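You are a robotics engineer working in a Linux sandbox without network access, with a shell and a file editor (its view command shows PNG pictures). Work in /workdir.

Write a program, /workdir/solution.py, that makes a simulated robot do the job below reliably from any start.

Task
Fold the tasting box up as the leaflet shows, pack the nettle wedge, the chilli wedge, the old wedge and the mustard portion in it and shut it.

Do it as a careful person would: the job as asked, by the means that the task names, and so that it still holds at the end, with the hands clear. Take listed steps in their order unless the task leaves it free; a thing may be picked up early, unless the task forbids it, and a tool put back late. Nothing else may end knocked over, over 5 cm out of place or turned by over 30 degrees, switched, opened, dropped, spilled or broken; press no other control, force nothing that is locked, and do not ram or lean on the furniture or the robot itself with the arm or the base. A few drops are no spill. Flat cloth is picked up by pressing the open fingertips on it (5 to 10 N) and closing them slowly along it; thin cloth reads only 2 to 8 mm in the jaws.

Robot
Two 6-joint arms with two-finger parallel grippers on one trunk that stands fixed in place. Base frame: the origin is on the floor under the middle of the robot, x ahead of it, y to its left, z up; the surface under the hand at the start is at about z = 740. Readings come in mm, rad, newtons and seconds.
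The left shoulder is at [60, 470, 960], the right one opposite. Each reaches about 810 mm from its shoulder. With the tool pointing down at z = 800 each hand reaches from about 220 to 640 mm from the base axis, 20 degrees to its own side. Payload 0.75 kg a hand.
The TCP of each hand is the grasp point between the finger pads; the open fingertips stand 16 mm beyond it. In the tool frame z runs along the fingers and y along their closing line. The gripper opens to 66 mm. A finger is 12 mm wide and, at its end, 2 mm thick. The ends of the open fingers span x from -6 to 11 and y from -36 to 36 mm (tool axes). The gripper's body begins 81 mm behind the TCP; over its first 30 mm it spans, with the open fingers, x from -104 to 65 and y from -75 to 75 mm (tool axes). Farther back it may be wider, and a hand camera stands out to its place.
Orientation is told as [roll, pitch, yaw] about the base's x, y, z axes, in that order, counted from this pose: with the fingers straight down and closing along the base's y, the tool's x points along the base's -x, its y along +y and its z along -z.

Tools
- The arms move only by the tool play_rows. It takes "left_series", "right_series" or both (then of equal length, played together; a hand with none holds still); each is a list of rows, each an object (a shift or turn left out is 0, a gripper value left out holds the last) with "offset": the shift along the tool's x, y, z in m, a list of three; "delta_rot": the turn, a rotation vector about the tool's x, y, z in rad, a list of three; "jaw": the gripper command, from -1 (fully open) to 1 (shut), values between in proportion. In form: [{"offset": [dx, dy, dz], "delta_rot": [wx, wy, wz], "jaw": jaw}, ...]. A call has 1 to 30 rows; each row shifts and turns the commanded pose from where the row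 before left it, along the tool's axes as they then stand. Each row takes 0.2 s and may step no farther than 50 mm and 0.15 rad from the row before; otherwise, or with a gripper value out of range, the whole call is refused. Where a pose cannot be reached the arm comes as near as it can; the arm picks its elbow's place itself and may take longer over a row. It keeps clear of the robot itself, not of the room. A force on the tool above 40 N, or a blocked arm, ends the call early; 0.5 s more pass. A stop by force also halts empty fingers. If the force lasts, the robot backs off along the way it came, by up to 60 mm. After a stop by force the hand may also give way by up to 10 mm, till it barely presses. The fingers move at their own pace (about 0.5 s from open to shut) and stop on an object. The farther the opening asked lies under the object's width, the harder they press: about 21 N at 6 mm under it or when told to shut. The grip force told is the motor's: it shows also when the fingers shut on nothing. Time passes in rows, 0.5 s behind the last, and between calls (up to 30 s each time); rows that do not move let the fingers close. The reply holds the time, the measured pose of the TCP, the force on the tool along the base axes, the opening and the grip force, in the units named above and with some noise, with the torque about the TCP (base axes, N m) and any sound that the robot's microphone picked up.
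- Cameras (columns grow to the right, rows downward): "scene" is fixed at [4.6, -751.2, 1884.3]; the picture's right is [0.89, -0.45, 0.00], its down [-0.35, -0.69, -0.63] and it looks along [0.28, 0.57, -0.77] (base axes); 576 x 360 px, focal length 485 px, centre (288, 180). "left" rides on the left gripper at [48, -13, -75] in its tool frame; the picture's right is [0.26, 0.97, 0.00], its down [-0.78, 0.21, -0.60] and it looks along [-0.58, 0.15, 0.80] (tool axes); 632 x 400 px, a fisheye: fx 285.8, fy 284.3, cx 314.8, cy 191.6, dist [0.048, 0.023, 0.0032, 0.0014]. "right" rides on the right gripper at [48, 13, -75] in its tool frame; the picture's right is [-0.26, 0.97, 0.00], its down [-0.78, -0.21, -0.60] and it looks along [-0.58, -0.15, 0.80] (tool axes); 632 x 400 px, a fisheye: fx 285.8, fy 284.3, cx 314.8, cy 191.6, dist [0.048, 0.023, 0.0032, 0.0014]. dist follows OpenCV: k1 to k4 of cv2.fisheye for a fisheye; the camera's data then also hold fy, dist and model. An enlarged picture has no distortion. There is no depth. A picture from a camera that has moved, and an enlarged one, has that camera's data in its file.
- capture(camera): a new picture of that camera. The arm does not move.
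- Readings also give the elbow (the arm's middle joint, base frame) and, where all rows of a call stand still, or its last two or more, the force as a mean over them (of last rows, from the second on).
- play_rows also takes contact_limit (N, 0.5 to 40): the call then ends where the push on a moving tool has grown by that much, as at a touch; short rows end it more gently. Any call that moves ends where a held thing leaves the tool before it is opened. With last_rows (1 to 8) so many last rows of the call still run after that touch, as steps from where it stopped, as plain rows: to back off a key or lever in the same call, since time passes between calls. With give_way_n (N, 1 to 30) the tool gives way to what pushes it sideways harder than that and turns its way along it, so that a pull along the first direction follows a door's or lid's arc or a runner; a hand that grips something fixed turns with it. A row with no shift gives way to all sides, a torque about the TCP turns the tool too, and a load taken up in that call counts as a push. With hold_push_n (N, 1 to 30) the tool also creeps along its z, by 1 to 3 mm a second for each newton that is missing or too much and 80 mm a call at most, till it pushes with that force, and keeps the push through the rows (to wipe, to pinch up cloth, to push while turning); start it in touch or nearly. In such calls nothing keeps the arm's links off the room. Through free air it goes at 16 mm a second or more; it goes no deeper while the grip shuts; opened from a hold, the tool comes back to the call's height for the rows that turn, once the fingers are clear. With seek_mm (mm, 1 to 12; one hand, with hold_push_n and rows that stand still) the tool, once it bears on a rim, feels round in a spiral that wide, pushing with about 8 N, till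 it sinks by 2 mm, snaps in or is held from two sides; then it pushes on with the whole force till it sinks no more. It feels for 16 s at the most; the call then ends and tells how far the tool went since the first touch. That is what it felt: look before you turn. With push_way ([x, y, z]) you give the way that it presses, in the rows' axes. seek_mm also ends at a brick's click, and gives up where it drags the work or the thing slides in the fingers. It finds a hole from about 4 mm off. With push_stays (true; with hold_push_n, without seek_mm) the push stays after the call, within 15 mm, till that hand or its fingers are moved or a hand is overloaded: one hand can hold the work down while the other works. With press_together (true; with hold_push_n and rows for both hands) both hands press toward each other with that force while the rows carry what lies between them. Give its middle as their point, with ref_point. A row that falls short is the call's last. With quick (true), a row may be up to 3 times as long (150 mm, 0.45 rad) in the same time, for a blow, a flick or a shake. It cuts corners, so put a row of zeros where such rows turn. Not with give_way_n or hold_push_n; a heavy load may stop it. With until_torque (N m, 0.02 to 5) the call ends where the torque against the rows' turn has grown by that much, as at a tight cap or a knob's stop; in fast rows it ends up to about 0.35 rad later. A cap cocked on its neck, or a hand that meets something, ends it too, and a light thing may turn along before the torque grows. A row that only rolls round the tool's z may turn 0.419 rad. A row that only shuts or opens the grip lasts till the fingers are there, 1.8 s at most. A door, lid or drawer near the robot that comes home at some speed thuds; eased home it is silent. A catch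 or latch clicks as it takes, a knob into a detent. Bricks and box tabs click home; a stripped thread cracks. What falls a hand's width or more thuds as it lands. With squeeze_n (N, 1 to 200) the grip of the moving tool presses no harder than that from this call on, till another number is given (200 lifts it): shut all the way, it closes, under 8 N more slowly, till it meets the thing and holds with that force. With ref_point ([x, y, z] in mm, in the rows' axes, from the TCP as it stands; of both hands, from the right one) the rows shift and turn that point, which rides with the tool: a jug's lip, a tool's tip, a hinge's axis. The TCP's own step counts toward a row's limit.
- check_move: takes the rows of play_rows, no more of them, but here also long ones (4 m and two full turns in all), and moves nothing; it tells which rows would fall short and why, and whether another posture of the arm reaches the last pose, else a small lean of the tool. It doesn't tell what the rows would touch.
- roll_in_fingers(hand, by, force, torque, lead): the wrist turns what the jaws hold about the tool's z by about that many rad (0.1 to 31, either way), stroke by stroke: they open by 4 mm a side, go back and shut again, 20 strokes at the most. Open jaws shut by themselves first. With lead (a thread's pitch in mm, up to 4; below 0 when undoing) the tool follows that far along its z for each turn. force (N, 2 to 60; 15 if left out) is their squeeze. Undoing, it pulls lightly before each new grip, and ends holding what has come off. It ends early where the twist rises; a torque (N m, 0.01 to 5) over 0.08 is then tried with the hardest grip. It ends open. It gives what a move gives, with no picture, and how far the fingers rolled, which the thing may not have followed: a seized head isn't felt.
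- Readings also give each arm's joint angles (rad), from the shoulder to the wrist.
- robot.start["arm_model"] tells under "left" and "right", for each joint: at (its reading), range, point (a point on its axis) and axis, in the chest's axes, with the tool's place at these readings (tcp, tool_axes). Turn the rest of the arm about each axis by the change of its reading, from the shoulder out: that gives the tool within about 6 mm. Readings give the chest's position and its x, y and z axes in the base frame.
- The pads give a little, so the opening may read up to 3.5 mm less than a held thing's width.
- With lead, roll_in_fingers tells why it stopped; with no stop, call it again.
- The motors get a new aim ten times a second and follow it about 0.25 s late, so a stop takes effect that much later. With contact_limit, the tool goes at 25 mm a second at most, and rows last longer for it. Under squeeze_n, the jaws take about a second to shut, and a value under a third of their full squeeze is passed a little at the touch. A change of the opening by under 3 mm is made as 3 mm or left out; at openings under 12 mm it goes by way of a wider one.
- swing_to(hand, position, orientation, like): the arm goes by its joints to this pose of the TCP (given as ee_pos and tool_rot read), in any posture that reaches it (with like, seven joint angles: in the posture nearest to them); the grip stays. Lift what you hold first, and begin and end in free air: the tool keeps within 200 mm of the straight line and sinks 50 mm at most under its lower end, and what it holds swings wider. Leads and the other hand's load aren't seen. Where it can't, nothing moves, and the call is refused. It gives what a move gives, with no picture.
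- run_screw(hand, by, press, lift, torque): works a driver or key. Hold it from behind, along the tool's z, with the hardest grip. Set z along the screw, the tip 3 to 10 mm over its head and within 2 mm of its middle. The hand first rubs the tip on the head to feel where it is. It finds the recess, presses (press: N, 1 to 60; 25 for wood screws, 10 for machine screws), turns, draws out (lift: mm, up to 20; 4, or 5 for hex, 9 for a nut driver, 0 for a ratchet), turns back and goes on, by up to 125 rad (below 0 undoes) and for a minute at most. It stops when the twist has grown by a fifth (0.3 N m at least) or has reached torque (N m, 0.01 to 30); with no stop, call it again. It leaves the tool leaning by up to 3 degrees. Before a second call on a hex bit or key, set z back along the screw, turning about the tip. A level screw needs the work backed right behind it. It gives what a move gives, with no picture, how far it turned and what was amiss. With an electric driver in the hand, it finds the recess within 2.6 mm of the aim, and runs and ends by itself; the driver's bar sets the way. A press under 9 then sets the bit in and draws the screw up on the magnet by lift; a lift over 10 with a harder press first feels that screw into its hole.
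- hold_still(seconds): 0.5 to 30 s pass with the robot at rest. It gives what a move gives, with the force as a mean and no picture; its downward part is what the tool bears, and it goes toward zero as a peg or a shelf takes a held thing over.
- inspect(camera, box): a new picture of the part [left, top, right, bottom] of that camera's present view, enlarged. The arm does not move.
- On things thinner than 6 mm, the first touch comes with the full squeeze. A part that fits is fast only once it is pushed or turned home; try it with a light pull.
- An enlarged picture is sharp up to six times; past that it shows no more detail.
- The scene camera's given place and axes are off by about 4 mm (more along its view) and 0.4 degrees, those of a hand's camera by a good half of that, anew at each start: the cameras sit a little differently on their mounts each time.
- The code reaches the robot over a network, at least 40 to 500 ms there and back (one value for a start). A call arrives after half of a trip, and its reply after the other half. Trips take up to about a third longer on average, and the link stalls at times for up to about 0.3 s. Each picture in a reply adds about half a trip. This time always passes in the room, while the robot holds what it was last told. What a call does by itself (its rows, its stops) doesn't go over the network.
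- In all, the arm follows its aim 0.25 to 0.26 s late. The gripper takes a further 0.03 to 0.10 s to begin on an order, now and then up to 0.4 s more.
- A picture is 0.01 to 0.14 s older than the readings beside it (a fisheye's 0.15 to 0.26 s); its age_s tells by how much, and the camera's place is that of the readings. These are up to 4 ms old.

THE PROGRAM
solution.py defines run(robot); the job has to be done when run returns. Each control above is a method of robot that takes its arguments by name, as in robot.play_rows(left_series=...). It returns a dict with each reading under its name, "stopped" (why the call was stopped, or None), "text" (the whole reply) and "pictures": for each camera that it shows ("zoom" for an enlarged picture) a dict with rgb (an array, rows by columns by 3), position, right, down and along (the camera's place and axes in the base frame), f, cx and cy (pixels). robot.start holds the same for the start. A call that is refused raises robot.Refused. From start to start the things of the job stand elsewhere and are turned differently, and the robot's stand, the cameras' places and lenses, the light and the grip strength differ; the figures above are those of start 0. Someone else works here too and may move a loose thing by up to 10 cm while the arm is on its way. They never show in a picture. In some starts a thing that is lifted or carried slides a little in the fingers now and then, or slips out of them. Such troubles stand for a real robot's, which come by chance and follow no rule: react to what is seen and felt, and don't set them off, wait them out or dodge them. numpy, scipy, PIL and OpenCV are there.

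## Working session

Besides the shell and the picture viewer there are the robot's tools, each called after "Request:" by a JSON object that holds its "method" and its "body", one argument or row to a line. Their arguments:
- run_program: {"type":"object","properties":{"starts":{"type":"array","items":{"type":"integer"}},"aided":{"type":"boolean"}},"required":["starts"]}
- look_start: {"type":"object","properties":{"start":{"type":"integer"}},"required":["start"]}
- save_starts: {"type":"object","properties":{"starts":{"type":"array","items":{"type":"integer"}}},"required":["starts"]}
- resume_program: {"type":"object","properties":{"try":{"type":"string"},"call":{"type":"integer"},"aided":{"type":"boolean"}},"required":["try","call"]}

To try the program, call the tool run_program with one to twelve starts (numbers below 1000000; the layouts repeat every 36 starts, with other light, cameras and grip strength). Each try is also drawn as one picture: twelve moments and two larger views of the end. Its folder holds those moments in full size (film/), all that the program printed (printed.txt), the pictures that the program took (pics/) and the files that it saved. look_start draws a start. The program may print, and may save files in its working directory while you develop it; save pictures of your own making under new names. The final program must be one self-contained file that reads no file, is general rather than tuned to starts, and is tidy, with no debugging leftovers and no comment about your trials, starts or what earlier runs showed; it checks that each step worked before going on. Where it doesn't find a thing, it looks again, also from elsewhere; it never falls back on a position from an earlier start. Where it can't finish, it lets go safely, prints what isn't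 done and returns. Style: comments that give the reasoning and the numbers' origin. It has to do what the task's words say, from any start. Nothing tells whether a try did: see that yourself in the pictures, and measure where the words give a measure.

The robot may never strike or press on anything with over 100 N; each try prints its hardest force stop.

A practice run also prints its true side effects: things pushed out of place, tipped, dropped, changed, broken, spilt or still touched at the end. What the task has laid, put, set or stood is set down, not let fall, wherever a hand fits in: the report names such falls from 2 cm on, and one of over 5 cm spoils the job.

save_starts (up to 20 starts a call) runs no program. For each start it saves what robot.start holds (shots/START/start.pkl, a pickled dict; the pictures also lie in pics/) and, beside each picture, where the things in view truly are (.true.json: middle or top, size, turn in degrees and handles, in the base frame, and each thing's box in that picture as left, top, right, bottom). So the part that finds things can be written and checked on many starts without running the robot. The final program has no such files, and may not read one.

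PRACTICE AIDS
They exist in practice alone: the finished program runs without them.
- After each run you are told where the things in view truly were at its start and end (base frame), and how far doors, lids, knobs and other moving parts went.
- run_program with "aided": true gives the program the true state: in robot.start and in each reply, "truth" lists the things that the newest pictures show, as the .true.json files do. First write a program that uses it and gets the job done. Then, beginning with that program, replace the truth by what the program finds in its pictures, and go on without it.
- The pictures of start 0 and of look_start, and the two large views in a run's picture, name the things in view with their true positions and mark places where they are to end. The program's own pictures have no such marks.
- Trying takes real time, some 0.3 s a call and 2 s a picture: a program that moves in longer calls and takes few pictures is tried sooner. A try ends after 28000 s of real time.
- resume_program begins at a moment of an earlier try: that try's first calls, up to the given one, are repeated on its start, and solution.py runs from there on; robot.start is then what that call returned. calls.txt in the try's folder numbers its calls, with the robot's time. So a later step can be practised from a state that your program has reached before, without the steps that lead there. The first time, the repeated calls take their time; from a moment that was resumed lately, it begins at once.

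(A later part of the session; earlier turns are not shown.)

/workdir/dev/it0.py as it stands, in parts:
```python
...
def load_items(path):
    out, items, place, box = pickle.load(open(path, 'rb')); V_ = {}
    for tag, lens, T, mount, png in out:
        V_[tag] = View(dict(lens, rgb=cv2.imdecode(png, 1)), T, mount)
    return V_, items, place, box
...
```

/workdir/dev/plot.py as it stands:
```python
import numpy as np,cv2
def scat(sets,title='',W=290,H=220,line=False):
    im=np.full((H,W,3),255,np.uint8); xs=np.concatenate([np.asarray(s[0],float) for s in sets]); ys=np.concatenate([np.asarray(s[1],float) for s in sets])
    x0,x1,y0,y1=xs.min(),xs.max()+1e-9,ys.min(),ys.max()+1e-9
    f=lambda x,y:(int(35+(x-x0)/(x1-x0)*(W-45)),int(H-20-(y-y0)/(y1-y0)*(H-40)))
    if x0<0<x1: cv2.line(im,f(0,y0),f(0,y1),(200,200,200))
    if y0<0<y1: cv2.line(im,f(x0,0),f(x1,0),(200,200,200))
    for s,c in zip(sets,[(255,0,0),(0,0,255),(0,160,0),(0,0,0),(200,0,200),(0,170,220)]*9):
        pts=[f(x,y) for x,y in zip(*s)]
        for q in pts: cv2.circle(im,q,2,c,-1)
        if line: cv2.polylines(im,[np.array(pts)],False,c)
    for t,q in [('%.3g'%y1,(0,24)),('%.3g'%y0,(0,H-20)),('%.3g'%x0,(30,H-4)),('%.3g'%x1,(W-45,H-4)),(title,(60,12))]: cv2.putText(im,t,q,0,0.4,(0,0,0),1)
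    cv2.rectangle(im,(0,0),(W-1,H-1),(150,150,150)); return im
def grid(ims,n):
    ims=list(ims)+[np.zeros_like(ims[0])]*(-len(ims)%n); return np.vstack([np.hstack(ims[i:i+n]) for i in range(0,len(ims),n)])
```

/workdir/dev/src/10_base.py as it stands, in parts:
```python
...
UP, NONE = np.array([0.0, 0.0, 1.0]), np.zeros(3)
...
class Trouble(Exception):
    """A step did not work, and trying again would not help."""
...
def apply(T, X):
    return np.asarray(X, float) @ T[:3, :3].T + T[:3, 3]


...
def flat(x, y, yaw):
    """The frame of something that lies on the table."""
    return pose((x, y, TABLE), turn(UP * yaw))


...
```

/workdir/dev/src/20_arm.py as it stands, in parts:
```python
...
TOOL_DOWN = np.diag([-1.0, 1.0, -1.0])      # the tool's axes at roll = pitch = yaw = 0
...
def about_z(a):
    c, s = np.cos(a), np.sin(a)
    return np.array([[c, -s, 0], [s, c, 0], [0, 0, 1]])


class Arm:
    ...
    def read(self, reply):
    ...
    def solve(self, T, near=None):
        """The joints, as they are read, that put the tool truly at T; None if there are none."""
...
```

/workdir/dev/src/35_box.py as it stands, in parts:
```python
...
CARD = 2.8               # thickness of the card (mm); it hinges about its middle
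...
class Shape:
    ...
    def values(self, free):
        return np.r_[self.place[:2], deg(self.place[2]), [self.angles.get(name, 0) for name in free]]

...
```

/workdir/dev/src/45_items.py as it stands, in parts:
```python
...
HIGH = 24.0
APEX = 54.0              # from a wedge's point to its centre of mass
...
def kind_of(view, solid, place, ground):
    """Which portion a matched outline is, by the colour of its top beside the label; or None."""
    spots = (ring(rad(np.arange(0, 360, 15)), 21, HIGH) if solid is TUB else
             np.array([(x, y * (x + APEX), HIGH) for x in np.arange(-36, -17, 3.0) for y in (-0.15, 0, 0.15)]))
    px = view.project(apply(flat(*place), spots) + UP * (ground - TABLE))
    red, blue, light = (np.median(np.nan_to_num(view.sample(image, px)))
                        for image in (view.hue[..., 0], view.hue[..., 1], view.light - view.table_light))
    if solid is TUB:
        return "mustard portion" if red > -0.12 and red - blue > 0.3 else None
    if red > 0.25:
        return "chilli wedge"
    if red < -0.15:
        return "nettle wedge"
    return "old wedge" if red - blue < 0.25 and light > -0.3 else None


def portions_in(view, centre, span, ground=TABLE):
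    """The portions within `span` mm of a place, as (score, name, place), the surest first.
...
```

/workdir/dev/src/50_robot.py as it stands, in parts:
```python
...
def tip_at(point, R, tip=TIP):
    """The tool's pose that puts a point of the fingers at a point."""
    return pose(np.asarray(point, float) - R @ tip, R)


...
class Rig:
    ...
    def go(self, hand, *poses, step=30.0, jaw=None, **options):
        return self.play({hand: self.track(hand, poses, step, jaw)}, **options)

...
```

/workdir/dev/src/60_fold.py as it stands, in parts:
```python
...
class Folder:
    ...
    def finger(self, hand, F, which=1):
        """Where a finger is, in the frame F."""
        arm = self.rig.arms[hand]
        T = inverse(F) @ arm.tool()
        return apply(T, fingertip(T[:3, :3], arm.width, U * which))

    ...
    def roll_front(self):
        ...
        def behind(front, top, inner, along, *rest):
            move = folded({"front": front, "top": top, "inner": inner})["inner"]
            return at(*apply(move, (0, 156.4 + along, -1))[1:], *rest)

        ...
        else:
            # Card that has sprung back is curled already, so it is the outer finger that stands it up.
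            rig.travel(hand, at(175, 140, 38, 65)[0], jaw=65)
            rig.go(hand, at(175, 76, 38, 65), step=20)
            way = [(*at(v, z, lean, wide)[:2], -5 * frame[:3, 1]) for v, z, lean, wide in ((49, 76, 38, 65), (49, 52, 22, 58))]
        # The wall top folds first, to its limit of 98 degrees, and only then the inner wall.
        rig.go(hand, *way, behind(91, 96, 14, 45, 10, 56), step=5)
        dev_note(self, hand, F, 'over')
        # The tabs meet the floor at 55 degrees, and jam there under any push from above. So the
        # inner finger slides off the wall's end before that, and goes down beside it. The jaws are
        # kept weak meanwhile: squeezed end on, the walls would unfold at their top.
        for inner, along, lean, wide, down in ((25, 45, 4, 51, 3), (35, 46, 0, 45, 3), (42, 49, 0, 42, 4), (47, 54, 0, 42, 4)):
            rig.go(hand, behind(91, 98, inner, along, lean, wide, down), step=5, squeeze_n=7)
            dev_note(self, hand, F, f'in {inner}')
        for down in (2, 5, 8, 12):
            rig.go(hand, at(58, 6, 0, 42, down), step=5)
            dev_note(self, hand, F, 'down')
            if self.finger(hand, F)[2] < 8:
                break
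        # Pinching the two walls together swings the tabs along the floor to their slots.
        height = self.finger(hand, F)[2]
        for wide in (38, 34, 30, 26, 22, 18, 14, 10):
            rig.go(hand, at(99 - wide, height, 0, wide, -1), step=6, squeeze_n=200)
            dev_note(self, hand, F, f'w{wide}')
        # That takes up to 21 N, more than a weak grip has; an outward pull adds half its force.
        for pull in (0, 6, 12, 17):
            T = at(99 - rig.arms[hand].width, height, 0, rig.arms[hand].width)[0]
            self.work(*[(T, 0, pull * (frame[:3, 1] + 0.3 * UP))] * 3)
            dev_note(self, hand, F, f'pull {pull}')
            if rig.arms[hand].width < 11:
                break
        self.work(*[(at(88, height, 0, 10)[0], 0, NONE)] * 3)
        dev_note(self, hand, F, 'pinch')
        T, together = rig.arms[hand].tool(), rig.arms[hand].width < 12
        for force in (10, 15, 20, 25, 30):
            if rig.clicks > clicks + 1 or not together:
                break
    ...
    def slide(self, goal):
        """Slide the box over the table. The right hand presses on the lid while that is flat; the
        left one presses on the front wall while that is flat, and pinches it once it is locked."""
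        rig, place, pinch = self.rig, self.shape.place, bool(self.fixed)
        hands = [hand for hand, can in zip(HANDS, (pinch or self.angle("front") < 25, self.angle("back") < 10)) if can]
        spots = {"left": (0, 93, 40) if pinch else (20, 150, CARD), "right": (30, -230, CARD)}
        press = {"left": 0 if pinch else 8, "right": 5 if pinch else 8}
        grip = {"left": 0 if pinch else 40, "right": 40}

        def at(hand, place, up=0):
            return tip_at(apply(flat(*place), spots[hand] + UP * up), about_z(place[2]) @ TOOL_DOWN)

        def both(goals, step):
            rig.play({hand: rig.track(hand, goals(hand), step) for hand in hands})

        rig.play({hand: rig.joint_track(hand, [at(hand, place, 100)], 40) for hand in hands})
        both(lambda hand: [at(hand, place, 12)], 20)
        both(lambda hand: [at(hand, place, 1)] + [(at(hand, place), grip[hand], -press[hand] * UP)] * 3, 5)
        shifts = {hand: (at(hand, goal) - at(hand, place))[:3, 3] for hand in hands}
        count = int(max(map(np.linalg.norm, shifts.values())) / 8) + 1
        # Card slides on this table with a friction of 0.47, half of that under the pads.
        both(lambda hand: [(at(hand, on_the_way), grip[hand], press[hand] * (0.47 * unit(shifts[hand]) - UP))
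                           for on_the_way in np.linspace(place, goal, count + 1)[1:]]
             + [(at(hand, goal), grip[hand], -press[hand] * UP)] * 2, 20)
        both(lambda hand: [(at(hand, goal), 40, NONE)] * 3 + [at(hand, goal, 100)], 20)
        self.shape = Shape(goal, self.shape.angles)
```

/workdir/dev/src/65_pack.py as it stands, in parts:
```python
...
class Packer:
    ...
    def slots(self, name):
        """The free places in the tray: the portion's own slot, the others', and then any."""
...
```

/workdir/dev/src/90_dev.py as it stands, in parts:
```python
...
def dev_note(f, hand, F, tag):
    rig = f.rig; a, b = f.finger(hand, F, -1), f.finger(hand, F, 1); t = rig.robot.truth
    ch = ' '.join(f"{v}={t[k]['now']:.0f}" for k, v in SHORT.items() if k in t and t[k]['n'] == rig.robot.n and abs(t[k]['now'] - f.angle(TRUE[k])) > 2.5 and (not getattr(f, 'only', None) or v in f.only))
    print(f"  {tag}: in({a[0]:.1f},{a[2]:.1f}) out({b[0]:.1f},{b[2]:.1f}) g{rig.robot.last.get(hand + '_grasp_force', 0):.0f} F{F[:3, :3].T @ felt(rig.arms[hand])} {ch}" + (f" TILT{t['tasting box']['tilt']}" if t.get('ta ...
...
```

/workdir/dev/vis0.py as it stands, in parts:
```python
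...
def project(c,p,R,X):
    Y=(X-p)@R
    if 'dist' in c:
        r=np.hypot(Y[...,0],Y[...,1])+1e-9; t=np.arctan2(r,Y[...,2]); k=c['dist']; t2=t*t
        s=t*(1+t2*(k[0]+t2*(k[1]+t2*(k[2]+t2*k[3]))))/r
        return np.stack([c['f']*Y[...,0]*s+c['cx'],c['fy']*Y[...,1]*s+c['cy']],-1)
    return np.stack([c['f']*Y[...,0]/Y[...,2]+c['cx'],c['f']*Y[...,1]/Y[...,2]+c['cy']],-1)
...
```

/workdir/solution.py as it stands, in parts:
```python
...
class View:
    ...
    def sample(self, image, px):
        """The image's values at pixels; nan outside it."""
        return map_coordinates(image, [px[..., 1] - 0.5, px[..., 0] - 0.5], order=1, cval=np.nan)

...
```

```bash
cd /workdir; grep -c "lost" runs/08[26]_start*/log.txt; grep -h -B3 -A2 "lost" runs/08[26]_start*/log.txt | cut -c1-200 | head -80
```

```text
runs/082_start37/log.txt:0
runs/082_start38/log.txt:0
runs/082_start39/log.txt:0
runs/082_start40/log.txt:0
runs/082_start57/log.txt:0
runs/082_start69/log.txt:2
runs/086_start41/log.txt:1
runs/086_start42/log.txt:0
runs/086_start43/log.txt:0
runs/086_start44/log.txt:0
runs/086_start45/log.txt:0
runs/086_start46/log.txt:0
runs/086_start47/log.txt:3
runs/086_start48/log.txt:1
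runs/086_start49/log.txt:2
runs/086_start50/log.txt:0
runs/086_start51/log.txt:0
runs/086_start52/log.txt:0
   look old wedge [ 646. -279.] [(0.71, 'old', [646.0, -280.0, 108.0])]
   grip 35.2 g3.8 tip [ 649.6 -287.3  745.3] true [648.0, -295.0, 752.0] y108.0 t0
   call 570 play_rows [] stopped in row 12 (right hand): the held thing left the tool; the commanded pose is now the measured one
   lost stopped in row 12 (right hand): the held thing left the tool; the commanded pose is now the measured one 0.0
   put tip [ 500.9 -286.8  832.5] true [543.0, -293.0, 753.0] y111.0 t5
SEE 577 [385.   29.9   0.3] n497 fS=91(90) fBE=93(96) nS=90(90) nBE=86(91) FW=89(90) box [386.0, 27.0, 741.0] 0 t0 nS
--
   look old wedge [ 538.5 -279.8] [(0.69, 'old', [541.0, -279.0, 112.0])]
   grip 34.3 g4.3 tip [ 540.3 -287.6  749.1] true [540.0, -294.0, 753.0] y111.0 t5
   call 595 play_rows [] stopped in row 4 (right hand): the held thing left the tool; the commanded pose is now the measured one
   lost stopped in row 4 (right hand): the held thing left the tool; the commanded pose is now the measured one 0.0
   put tip [435.1 -55.4 838.9] true [438.0, -91.0, 778.0] y-79.0 t50
SEE 602 [385.2  30.    0.3] n492 fS=91(90) fBE=92(96) nS=90(90) nBE=86(91) FW=90(90) box [386.0, 27.0, 741.0] 0 t0 nS
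--
   look old wedge [ 582. -434.] [(0.66, 'old', [582.0, -433.0, 248.0])]
   grip 33.1 g3.7 tip [ 583.1 -425.7  744. ] true [578.0, -427.0, 752.0] y-113.0 t0
   call 517 play_rows [] stopped in row 5 (right hand): the held thing left the tool; the commanded pose is now the measured one
   lost stopped in row 5 (right hand): the held thing left the tool; the commanded pose is now the measured one 0.0
   put tip [ 537.8 -429.4  839.5] true [572.0, -422.0, 752.0] y-98.0 t0
SEE 525 [386.3  30.9   0.8] n479 fS=91(90) fBE=96(93) nS=92(90) nBE=94(90) FW=90(90) box [383.0, 29.0, 741.0] 0 t0 nS
--
   look chilli wedge [353.  491.5] [(0.82, 'chi', [352.0, 492.0, 130.0])]
   grip 33.8 g6.9 tip [357.  486.1 746.6] true [361.0, 481.0, 752.0] y129.0 t0
   call 506 play_rows [] stopped in row 10 (left hand): the held thing left the tool; the commanded pose is now the measured one
   lost stopped in row 10 (left hand): the held thing left the tool; the commanded pose is now the measured one 0.0
   put tip [356.5 377.1 837.4] true [357.0, 412.0, 752.0] y110.0 t0
SEE 513 [387.1  31.3   1.4] n462 fS=91(90) fBE=95(94) nS=90(90) nBE=95(92) FW=92(90) box [387.0, 29.0, 741.0] 1 t0 nS
--
   look chilli wedge [352.4 425.4] [(0.82, 'chi', [352.0, 425.0, 109.0])]
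   grip 34.9 g6.0 tip [353.2 418.6 747.1] true [356.0, 412.0, 752.0] y110.0 t0
   call 530 play_rows [] stopped in row 5 (left hand): the held thing left the tool; the commanded pose is now the measured one
   lost stopped in row 5 (left hand): the held thing left the tool; the commanded pose is now the measured one 0.0
   put tip [352.8 396.6 837.8] true [359.0, 414.0, 752.0] y115.0 t0
SEE 537 [387.9  30.8   1.2] n474 fS=91(90) fBE=95(94) nS=90(90) nBE=95(92) FW=91(90) box [387.0, 29.0, 741.0] 1 t0 nS
--
   look old wedge [ 650.5 -244. ] [(0.64, 'old', [652.0, -244.0, 315.0])]
   grip 31.0 g4.1 tip [ 642.6 -238.8  744.5] true [639.0, -245.0, 753.0] y-48.0 t4
   call 590 play_rows [] stopped in row 15 (right hand): the held thing left the tool; the commanded pose is now the measured one
   lost stopped in row 15 (right hand): the held thing left the tool; the commanded pose is now the measured one 0.0
   put tip [ 524.9 -280.2  837.6] true [505.0, -242.0, 755.0] y-32.0 t0
SEE 597 [387.3  31.1   1.3] n453 fS=91(90) fBE=96(94) nS=90(90) nBE=95(92) FW=91(90) box [387.0, 29.0, 741.0] 1 t0 nS
--
   look nettle wedge [617.5 383.5] [(0.65, 'net', [618.0, 384.0, 144.0])]
   grip 35.9 g5.1 tip [620.  380.2 742.5] true [631.0, 373.0, 752.0] y144.0 t0
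   call 481 play_rows [] stopped in row 6 (left hand): the held thing left the tool; the commanded pose is now the measured one
   lost stopped in row 6 (left hand): the held thing left the tool; the commanded pose is now the measured one 0.0
   put tip [417.3  68.7 836.8] true [446.0, 62.0, 756.0] y48.0 t90
SEE 488 [389.4  29.9   0.3] n473 fS=91(90) fBE=95(94) nS=90(90) nBE=96(92) FW=91(90) box [392.0, 28.0, 741.0] 0 t0 nS
--
   look nettle wedge [652. 305.] [(0.65, 'net', [655.0, 305.0, 8.0])]
   grip 32.4 g4.1 tip [644.4 305.8 740.8] true [641.0, 308.0, 752.0] y8.0 t0
   call 462 play_rows [] stopped in row 5 (left hand): the held thing left the tool; the commanded pose is now the measured one
   lost stopped in row 5 (left hand): the held thing left the tool; the commanded pose is now the measured one 0.0
   put tip [619.9 303.8 839. ] true [658.0, 308.0, 752.0] y-3.0 t0
SEE 469 [385.   27.7   0.5] n463 fS=91(90) fBE=96(93) nS=91(90) nBE=93(91) FW=92(90) box [385.0, 29.0, 742.0] 1 t0 nS
--
   look nettle wedge [669.8 305.9] [(0.66, 'net', [672.0, 306.0, -3.0])]
   grip 31.3 g3.4 tip [659.9 307.8 740.9] true [658.0, 310.0, 752.0] y-4.0 t0
   call 492 play_rows [] stopped in row 11 (left hand): the held thing left the tool; the commanded pose is now the measured one
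   lost stopped in row 11 (left hand): the held thing left the tool; the commanded pose is now the measured one 0.0
   put tip [523.9 303.  839. ] true [564.0, 296.0, 752.0] y14.0 t0
SEE 499 [385.1  28.    0.6] n466 fS=91(90) fBE=96(93) nS=91(90) nBE=94(91) FW=92(90) box [385.0, 29.0, 742.0] 1 t0 nS
```

```bash
cd /workdir; ls runs | grep "^081"; for d in runs/081_*; do echo == $d; grep -A22 "  over:" $d/log.txt | grep -v "^   call\|  up:\|pull [61]" | sed -e 's/[nf][FB]E=[0-9]* //g' -e 's/F\[[^]]*\]//' | cut -c1-100 | head -17; done; grep -h -A3 "   put" runs/086_start4[13469]/log.txt | grep look | cut -c1-120 | head -30
```

```text
081_start57
081_start69
== runs/081_start57
== runs/081_start69
  over: in(-49.7,42.5) out(5.3,32.7) g0  FW=90 WT=94 IW=12
  down: in(-28.6,17.3) out(1.5,17.3) g2  FW=90 WT=98 IW=53
  w30: in(-29.3,26.7) out(1.5,26.5) g4  FW=90 WT=96 IW=46
  w26: in(-24.3,24.9) out(1.0,24.7) g1  FW=90 WT=97 IW=54
  w22: in(-19.7,23.7) out(1.0,23.5) g4  FW=89 WT=97 IW=62
  w18: in(-18.9,23.7) out(1.1,23.5) g11  FW=89 WT=97 IW=63
  w14: in(-17.6,24.0) out(1.0,23.7) g29  FW=89 WT=92 IW=69
  w10: in(-17.3,24.1) out(1.1,23.7) g28  FW=89 WT=91 IW=71
  pull 0: in(-17.1,24.0) out(1.1,23.8) g27  FW=89 WT=91 IW=72
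  pinch: in(-14.6,24.0) out(2.2,23.9) g23  FW=89 WT=84 IW=81
  home 10: in(-14.6,24.0) out(2.2,23.9) g23  FW=89 WT=84 IW=81
SEE 399 [395.7  62.7   1.7] n490 fS=92(90) fFE=94(87) fBE=98(95) nS=89(90) nFE=83(87) nBE=83(90) FW=
CHECKPOINT edge call 399
  over: in(-45.4,40.7) out(9.7,31.5) g1  FW=76 IW=45
  down: in(-35.4,20.8) out(6.7,20.7) g27  FW=81 WT=5 IW=120
  w30: in(-35.4,20.7) out(6.5,20.6) g33  FW=81 WT=5 IW=120
  w26: in(-34.8,21.3) out(7.1,20.8) g33  FW=81 WT=5 IW=120
   look mustard portion [ 437.  -327.5] []
   look mustard portion [ 355.5 -317.5] [(0.88, 'mus', [357.0, -318.0, 0.0])]
   look mustard portion [ 357. -318.] [(0.91, 'mus', [355.0, -317.0, 0.0])]
   look mustard portion [ 350. -430.] [(0.9, 'mus', [350.0, -431.0, 0.0])]
   look nettle wedge [428.3  73.4] [(0.59, 'net', [428.0, 74.0, 45.0])]
   look chilli wedge [343.9  72.4] [(0.73, 'chi', [348.0, 68.0, 135.0]), (0.37, 'old', [407.0, 67.0, 198.0])]
   look old wedge [ 536.1 -429. ] [(0.66, 'old', [577.0, -430.0, 261.0])]
   look old wedge [ 577.1 -430.5] [(0.67, 'old', [577.0, -430.0, 261.0])]
   look old wedge [429.3 -10.9] [(0.66, 'old', [429.0, -10.0, 316.0])]
   look mustard portion [344.7 -12.2] [(0.74, 'mus', [343.0, -12.0, 0.0]), (0.56, 'net', [426.0, 73.0, 44.0]), (0.43, 'c
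   look mustard portion [ 410. -430.] [(0.86, 'mus', [410.0, -430.0, 0.0]), (0.45, 'old', [541.0, -434.0, 11.0])]
   look nettle wedge [570. 370.] [(0.69, 'net', [570.0, 370.0, 179.0])]
   look nettle wedge [569.5 370. ] [(0.6, 'net', [568.0, 370.0, 180.0])]
   look nettle wedge [428.3  72.2] [(0.6, 'net', [428.0, 73.0, 45.0])]
   look chilli wedge [343.2  71.4] [(0.75, 'chi', [346.0, 69.0, 136.0]), (0.38, 'net', [429.0, 74.0, 46.0])]
   look old wedge [429.1 -12.8] [(0.67, 'old', [430.0, -16.0, 317.0])]
   look mustard portion [344.3 -13.3] [(0.75, 'mus', [342.0, -15.0, 0.0]), (0.57, 'net', [427.0, 71.0, 47.0]), (0.38, 'c
   look chilli wedge [470. 370.] [(0.75, 'chi', [470.0, 370.0, 0.0])]
   look old wedge [ 553.5 -341. ] [(0.65, 'old', [555.0, -340.0, 135.0])]
   look mustard portion [ 397.5 -508.5] [(0.86, 'mus', [398.0, -508.0, 0.0])]
   look nettle wedge [570. 430.] [(0.68, 'net', [574.0, 428.0, 179.0])]
   look nettle wedge [573.5 427.5] [(0.64, 'net', [571.0, 426.0, 179.0])]
   look nettle wedge [425.1  68.2] [(0.57, 'net', [426.0, 68.0, 45.0])]
   look chilli wedge [470.  369.5] [(0.47, 'chi', [437.0, 319.0, -5.0])]
   look chilli wedge [437. 319.] [(0.76, 'chi', [434.0, 319.0, -3.0])]
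   look chilli wedge [340.4  67.8] [(0.73, 'chi', [341.0, 67.0, 135.0]), (0.37, 'net', [426.0, 69.0, 48.0])]
   look old wedge [425.2 -17.1] [(0.65, 'old', [424.0, -17.0, 317.0])]
   look mustard portion [340.3 -17.1] [(0.73, 'mus', [339.0, -17.0, 0.0]), (0.56, 'net', [424.0, 66.0, 48.0]), (0.46, 'o
   look mustard portion [ 370. -430.] [(0.83, 'mus', [372.0, -429.0, 0.0])]
   look nettle wedge [467.5 385. ] []
```

```bash
cd /workdir; cat dev/load.py dev/it0.py dev/dry.py dev/exp/d2.py dev/exp/e45.py; ls dev dev/exp | tr '\n' ' '; ls runs/072*/ | head -30; df -h . | tail -1
```

```text
import glob, pickle, sys
for f in sorted(glob.glob('/workdir/dev/src/*.py')): exec(open(f).read())
class _R:
    start = {}; Refused = Exception
def load_ck(path):
    return restore(_R, path)
exec(open('/workdir/dev/load.py').read()); exec(open('/workdir/dev/plot.py').read())
def load_items(path):
    out, items, place, box = pickle.load(open(path, 'rb')); V_ = {}
    for tag, lens, T, mount, png in out:
        V_[tag] = View(dict(lens, rgb=cv2.imdecode(png, 1)), T, mount)
    return V_, items, place, box
def bgr(v): return np.clip(v.raw[..., ::-1], 0, 255).astype('u1').copy()
"""python3 dev/dry.py dev/exp/eN.py : runs the experiment's motions without the robot"""
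import sys
exec(open('/workdir/dev/load.py').read())
LIM = {}
def _dry(self, tracks, **o):
    for h, t in tracks.items():
        a = self.arms[h]
        for s in t:
            r = a.row(*s)
            if np.linalg.norm(r['offset']) > 0.05 or np.linalg.norm(r['delta_rot']) > 0.15: print('ROW TOO LONG call', self.robot.n + 1, h, (np.array(r['offset']) * 1000).round(), (np.array(r['delta_rot']) * 1000).round())
            lo, hi = LIM.get(h, (s[0], s[0])); LIM[h] = (np.minimum(lo, s[0]), np.maximum(hi, s[0]))
        a.q = a.aim; a.width = a.width if a.jaw is None else max(a.jaw, 50 if a.jaw == 0 and getattr(self, 'wide0', 1) else 0)
    self.robot.n += 1; self.time = getattr(self, 'time', 0) + 0.7 + 0.2 * max(map(len, tracks.values()))
    return {'text': '', 'stopped': None}
_play = _dry
Rig.note = lambda s, r: r
Tap.hold_still = lambda s, **k: {}
dev_note = snap = shot = checkpoint = lambda *a, **k: None
AFTER = []
def _see(self, **ranges):
    self.withdraw()
    for k, (lo, hi) in ranges.items():
        k = k.replace('_', ' '); self.shape.angles[k] = -20 if 'ear' in k and lo < -30 and hi < 50 else 18 if hi < 60 else 88
    self.rig.devB, self.rig.devang = self.shape.frame, self.shape.angles
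Folder.see = _see
def fresh(place=(400, 60, 0), angles={}):
    rig = Rig.__new__(Rig); st_ = pickle.load(open('/workdir/shots/33/start.pkl', 'rb')); _R.start = st_; Rig.__init__(rig, Tap(_R))
    for h in HANDS: a = rig.arms[h]; a.q = a.solve(rig.rest_pose(h)); a.restart(a.nominal(a.q), a.q)
    f = Folder(rig, Shape(place, angles)); rig.devB, rig.devang = f.shape.frame, f.shape.angles; return f
_solve = Arm.solve
def solve(self, T, near=None):
    q = _solve(self, T, near)
    if q is None:
        q2 = self.joints_for(T, near); print('   no solution', self.name, np.round(T[:3, 3]), None if q2 is None else np.round(deg(q2)))
    return q
Arm.solve = solve
exec(open(sys.argv[1]).read())
try:
    if len(sys.argv) > 2: exec(sys.argv[2])
    else: run(_R)
finally:
    for h, (lo, hi) in LIM.items(): print(h, np.round(deg(lo)), np.round(deg(hi)))
def run(robot):
    base = {**LOCKED, 'front': 90, 'near side': 90, 'far side': 90, 'near back ear': 92, 'far back ear': 92}
    f = fresh((380, 25, 0), base); p = Packer(f)
    rng = np.random.default_rng(0); bad = 0
    Packer.take = lambda s, hand, name, grip, opening: (s.rig.travel(hand, raised(grip, 85), jaw=66), s.rig.go(hand, grip), setattr(s.rig.arms[hand], 'jaw', 34), True)[-1]
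    global log, dev_item
    log = lambda *a: None; dev_item = lambda *a: ''
    for k in range(40):
        name = PORTIONS[k % 4]; side = 1 if k % 4 < 2 else -1
        p.places = {name: vec(rng.uniform(290, 640), side * rng.uniform(250 + 100 * (side < 0), 520), rng.uniform(-3.14, 3.14))}
        way = p.way_for(name, p.slots(name), [0])
        if way is None: print(name, p.places[name], 'none'); continue
        n = f.rig.robot.n; t = f.rig.time; place = p.places[name]
        p.carry(name, *way); print(name, place * (1, 1, 57), '->', way[2] * (1, 1, 57), round(f.rig.time - t)); f.rig.rest()
def run(robot):
    job, ex = restore(robot, '/workdir/runs/082_start69/ck_edge0.pkl'); rig = job.rig; box = job.box
    _n = dev_note
    def note(f, hand, F, tag):
        _n(f, hand, F, tag); print('      wrist', rig.arms['left'].force, rig.arms['right'].force, 'R tip', apply(inverse(box.shape.frame), rig.arms['right'].tip()), 'dq', deg(rig.arms['left'].q - rig.arms['left'].aim))
        if tag in ('in 46', 'down'): snap(rig, tag, box.shape.frame, (-60, -80, 0), (60, 150, 170)); shot(rig, 'right', tag)
        if tag == 'w38': raise Trouble('enough')
    globals()['dev_note'] = note
    box.hold("right", (0, -35), jaw=50, tilt=22)
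    box.roll_front()
dev: alltruth.pkl build.sh cal1.py cal2.py cal3.py cal4.pkl cal4.py cmd1.py cmd2.py col1.py col2.py dry.py exp fit1.py geom.py gripviews.pkl it0.py it1.py k1.py kin0.py lag1.py lag2.py lag3.py leaf.py lib0.py list_starts.py load.py m0.png m1.png m2.png old p.sh plot.py rect0.py servo1.py servo2.py snaps.py src t1.py t2.py top.py v.png v2.png vis0.py which  dev/exp: d1.py d2.py e1.py e10.py e11.py e12.py e13.py e14.py e15.py e16.py e17.py e18.py e19.py e2.py e20.py e21.py e22.py e23.py e24.py e25.py e26.py e27.py e28.py e29.py e3.py e30.py e31.py e32.py e33.py e34.py e35.py e36.py e37.py e38.py e39.py e4.py e40.py e41.py e42.py e43.py e44.py e45.py e46.py e5.py e6.py e7.py e8.py e9.py whole.py runs/072_start0/:
calls.txt
ck_cal.pkl
film
film.png
items.pkl
log.txt
pics
printed.txt
solution.py

runs/072_start19/:
calls.txt
ck_cal.pkl
film
film.png
items.pkl
log.txt
pics
printed.txt
solution.py

runs/072_start20/:
calls.txt
ck_cal.pkl
film
film.png
items.pkl
log.txt
pics
/dev/vda        252G   25G   57G  31% /
```

```bash
cd /workdir; du -sh runs | tail -1; du -sh runs/086_start41; cat > dev/it2.py <<'E'
exec(open('/workdir/dev/it0.py').read())
for s in (0,19,20,23,29,31):
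    V_, items, place, box = load_items(f'/workdir/runs/072_start{s}/items.pkl')
    if s == 0: print(list(V_)[:20], items)
    it = [t for t in (items.values() if isinstance(items, dict) else items) if 'nettle' in t['name']][0]
    out = []
    for tag, v in V_.items():
        if v.mount is None: continue
        for sc, n, p in portions_in(v, np.array(it['centre'][:2]), 30):
            if sc > 0.5:
                spots = np.array([(x, y * (x + APEX), HIGH) for x in np.arange(-36, -17, 3.0) for y in (-0.15, 0, 0.15)])
                lab = np.array([(x, y, HIGH) for x in np.arange(-5, 16, 4.0) for y in (-6, 0, 6)])
                r = []
                for S in (spots, lab):
                    px = v.project(apply(flat(*p), S))
                    r += [round(float(np.median(v.sample(im, px))), 2) for im in (v.hue[..., 0], v.hue[..., 1], v.light - v.table_light)]
                out.append(r)
    print(s, out[:5])
E
python3 dev/it2.py
```

```text
24G	runs
1.2G	runs/086_start41
['scene', 'rest left', 'rest right', 'nettle wedge', 'old wedge', 'chilli wedge', 'mustard portion'] {'nettle wedge': {'name': 'nettle wedge', 'centre': [540.0, 332.0, 752.0], 'size': [83.0, 53.0, 24.0], 'yaw': -100.0, 'tilt': 0, 'foot_top_z': [740.0, 764.0], 'n': 78}, 'chilli wedge': {'name': 'chilli wedge', 'centre': [288.0, 472.0, 752.0], 'size': [83.0, 53.0, 24.0], 'yaw': -60.0, 'tilt': 0, 'foot_top_z': [740.0, 764.0], 'n': 78}, 'old wedge': {'name': 'old wedge', 'centre': [564.0, -279.0, 752.0], 'size': [83.0, 53.0, 24.0], 'yaw': -173.0, 'tilt': 0, 'foot_top_z': [740.0, 764.0], 'n': 78}, 'mustard portion': {'name': 'mustard portion', 'centre': [281.0, -340.0, 752.0], 'size': [53.0, 53.0, 24.0], 'yaw': -65.0, 'tilt': 0, 'foot_top_z': [740.0, 763.0], 'n': 78}}
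0 [[-0.4, -0.59, -0.32, -0.04, -0.03, 0.14]]
19 [[-0.4, -0.57, -0.18, -0.06, -0.09, -0.16]]
20 [[-0.35, -0.5, -0.24, -0.05, -0.05, 0.18], [-0.36, -0.51, -0.24, -0.03, -0.01, 0.22]]
23 [[-0.42, -0.61, -0.34, -0.04, -0.04, -0.13]]
29 [[-0.36, -0.39, -0.12, -0.07, 0.0, -0.09]]
31 [[-0.3, -0.41, -0.01, -0.04, -0.05, 0.28], [-0.36, -0.46, -0.02, -0.04, -0.03, 0.2]]
```

```bash
cd /workdir; for d in runs/0[5-7]*/pics runs/08[0-5]*/pics runs/086_start4[134679]/pics runs/086_start5[12]/pics; do rm -rf $d; done; du -sh runs
python3 - <<'E'
import re
p='/workdir/dev/src/60_fold.py'; s=open(p).read()
a=s.index("        # The tabs meet the floor at 55 degrees"); b=s.index("        # That takes up to 21 N")
s=s[:a]+'''        # The tabs meet the floor at 55 degrees, and jam there under any push from above. So the
        # inner finger slides off the wall's end before that, and goes down beside it. The jaws are
        # kept weak meanwhile: squeezed end on, the walls would unfold at their top.
        for inner, along, lean, wide, down in ((25, 45, 4, 51, 3), (35, 46, 0, 45, 3), (42, 49, 0, 42, 3)):
            rig.go(hand, behind(91, 98, inner, along, lean, wide, down), step=5, squeeze_n=7)
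            dev_note(self, hand, F, f'in {inner}')
        # Pinching the two walls together swings the tabs along the floor to their slots. The tips
        # have to stay 7 to 12 mm high for that: lower down, the wall's end sticks to the pad
        # instead of sliding under the tip; higher up, they lack the leverage.
        down = 0.0
        for wide in (42, 38, 34, 30, 26, 22, 18, 14, 10):
            for _ in range(7):
                rig.go(hand, at(100 - wide, 9.5, 0, wide, down), step=6, squeeze_n=7 if wide > 28 else 200)
                dev_note(self, hand, F, f'w{wide} d{down:.1f}')
                high = self.finger(hand, F)[2] - 9.5
                if abs(high) < 2.3:
                    break
                down += np.clip(0.5 * high, -2, 2.5)
            down = np.clip(down, -1, 1)
        height = self.finger(hand, F)[2]
'''+s[b:]
a=s.index('        spots = {"left": (0, 93, 40)'); b=s.index("        def both(goals, step):")
s=s[:a]+'''        press = {"left": 0 if pinch else 8, "right": 5 if pinch else 8}
        grip = {"left": 0 if pinch else 40, "right": 40}
        spots = {}

        def at(hand, place, up=0):
            return tip_at(apply(flat(*place), spots[hand] + UP * up), about_z(place[2]) @ TOOL_DOWN)

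        # Where the blank lies far out, the hands press on its nearer parts, clear of the leaflet.
        for hand in hands[:]:
            for u in (20, -20, -60, -115):
                spots[hand] = (u, -250, CARD) if hand == "right" else (0, 93, 40) if pinch else (u, 130, CARD)
                ends = [at(hand, end, up) for end in (place, goal) for up in (-10, 80)]
                if all(T[0, 3] < 490 and rig.arms[hand].solve(T) is not None for T in ends):
                    break
            else:
                hands.remove(hand)
        if not hands:
            raise Trouble("neither hand reaches the box")

'''+s[b:]
s=s.replace("[at(hand, place, 100)], 40)","[at(hand, place, 80)], 40)").replace("[at(hand, goal, 100)], 20)","[at(hand, goal, 80)], 20)")
open(p,'w').write(s)
p='/workdir/dev/src/45_items.py'; s=open(p).read()
s=s.replace('''    if red < -0.15:
        return "nettle wedge"
''','''    if red < -0.15:
        return "nettle wedge" if blue < -0.27 else None       # the table is a bluer green
''')
open(p,'w').write(s)
E
python3 - <<'E'
import pickle
t=pickle.load(open('/workdir/dev/alltruth.pkl','rb')); print(type(t), len(t)); k=list(t)[0]; print(k, str(t[k])[:1500])
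E
```

```text
23G	runs
<class 'dict'> 36
0 {'tasting box': {'name': 'tasting box', 'centre': [350.0, 127.0, 741.0], 'size': [183.0, 193.0, 3.0], 'yaw': -164.0, 'tilt': 0, 'foot_top_z': [740.0, 743.0], 'box': [115, -66, 322, 113]}, 'nettle wedge': {'name': 'nettle wedge', 'centre': [540.0, 332.0, 752.0], 'size': [83.0, 53.0, 24.0], 'yaw': -100.0, 'tilt': 0, 'foot_top_z': [740.0, 764.0], 'box': [325, 170, 380, 208]}, 'tasting box inside': {'name': 'tasting box inside', 'top': [351.0, 126.0, 743.0], 'size': [156.0, 156.0], 'yaw': -164.0}, 'chilli wedge': {'name': 'chilli wedge', 'centre': [288.0, 472.0, 752.0], 'size': [83.0, 53.0, 24.0], 'yaw': -60.0, 'tilt': 0, 'foot_top_z': [740.0, 764.0], 'box': [482, 45, 550, 96]}, 'old wedge': {'name': 'old wedge', 'centre': [564.0, -279.0, 752.0], 'size': [83.0, 53.0, 24.0], 'yaw': -173.0, 'tilt': 0, 'foot_top_z': [740.0, 764.0], 'box': [-20, 111, 14, 139]}, 'mustard portion': {'name': 'mustard portion', 'centre': [281.0, -340.0, 752.0], 'size': [53.0, 53.0, 24.0], 'yaw': -65.0, 'tilt': 0, 'foot_top_z': [740.0, 763.0]}, 'tasting box right lid wing': {'name': 'tasting box right lid wing', 'centre': [316.0, -138.0, 741.0], 'handles': [[304.0, -155.0, 741.0]], 'moves': 'turns', 'axis': [-0.28, 0.96, 0.0], 'pivot': [335.0, -129.0, 741.0], 'now': 0.0, 'shut_open': [90.0, 0.0], 'box': [-9, -67, 114, 18]}, 'tasting box lid': {'name': 'tasting box lid', 'centre': [419.0, -104.0, 741.0], 'moves': 'turns', 'axis': [-0.96, -0.28, 0.0], 'pivot': [393.0, -16.0, 741.0], 'now': 0.0, 'shut_open':
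```

```bash
cd /workdir; du -s runs/* | sort -n | tail -8; du -sh runs/086_start41/*| sort -h | tail -4; ls runs/086_start41/film | head -3; ls runs/086_start41/film | wc -l; cat dev/p.sh
```

```text
1146248	runs/086_start44
1146380	runs/078_start21
1146392	runs/082_start38
1146532	runs/086_start51
1146708	runs/086_start43
1148200	runs/086_start49
1148260	runs/086_start52
1149276	runs/086_start47
110M	runs/086_start41/ck_raised.pkl
110M	runs/086_start41/ck_shut.pkl
110M	runs/086_start41/ck_sides.pkl
110M	runs/086_start41/ck_wings.pkl
00_0s.png
01_48s.png
02_91s.png
12
#!/bin/bash
# condensed printed.txt of the last run
d=$(ls -d /workdir/runs/* | tail -1); sed -E 's/box \[([0-9]+)\.0, ([-0-9]+)\.0, ([0-9]+)\.0\]/@\1,\2,\3/; s/ +/ /g; s/\[ /[/g' $d/log.txt | sed -E "${1:-s/x/x/}" | cut -c1-230
```

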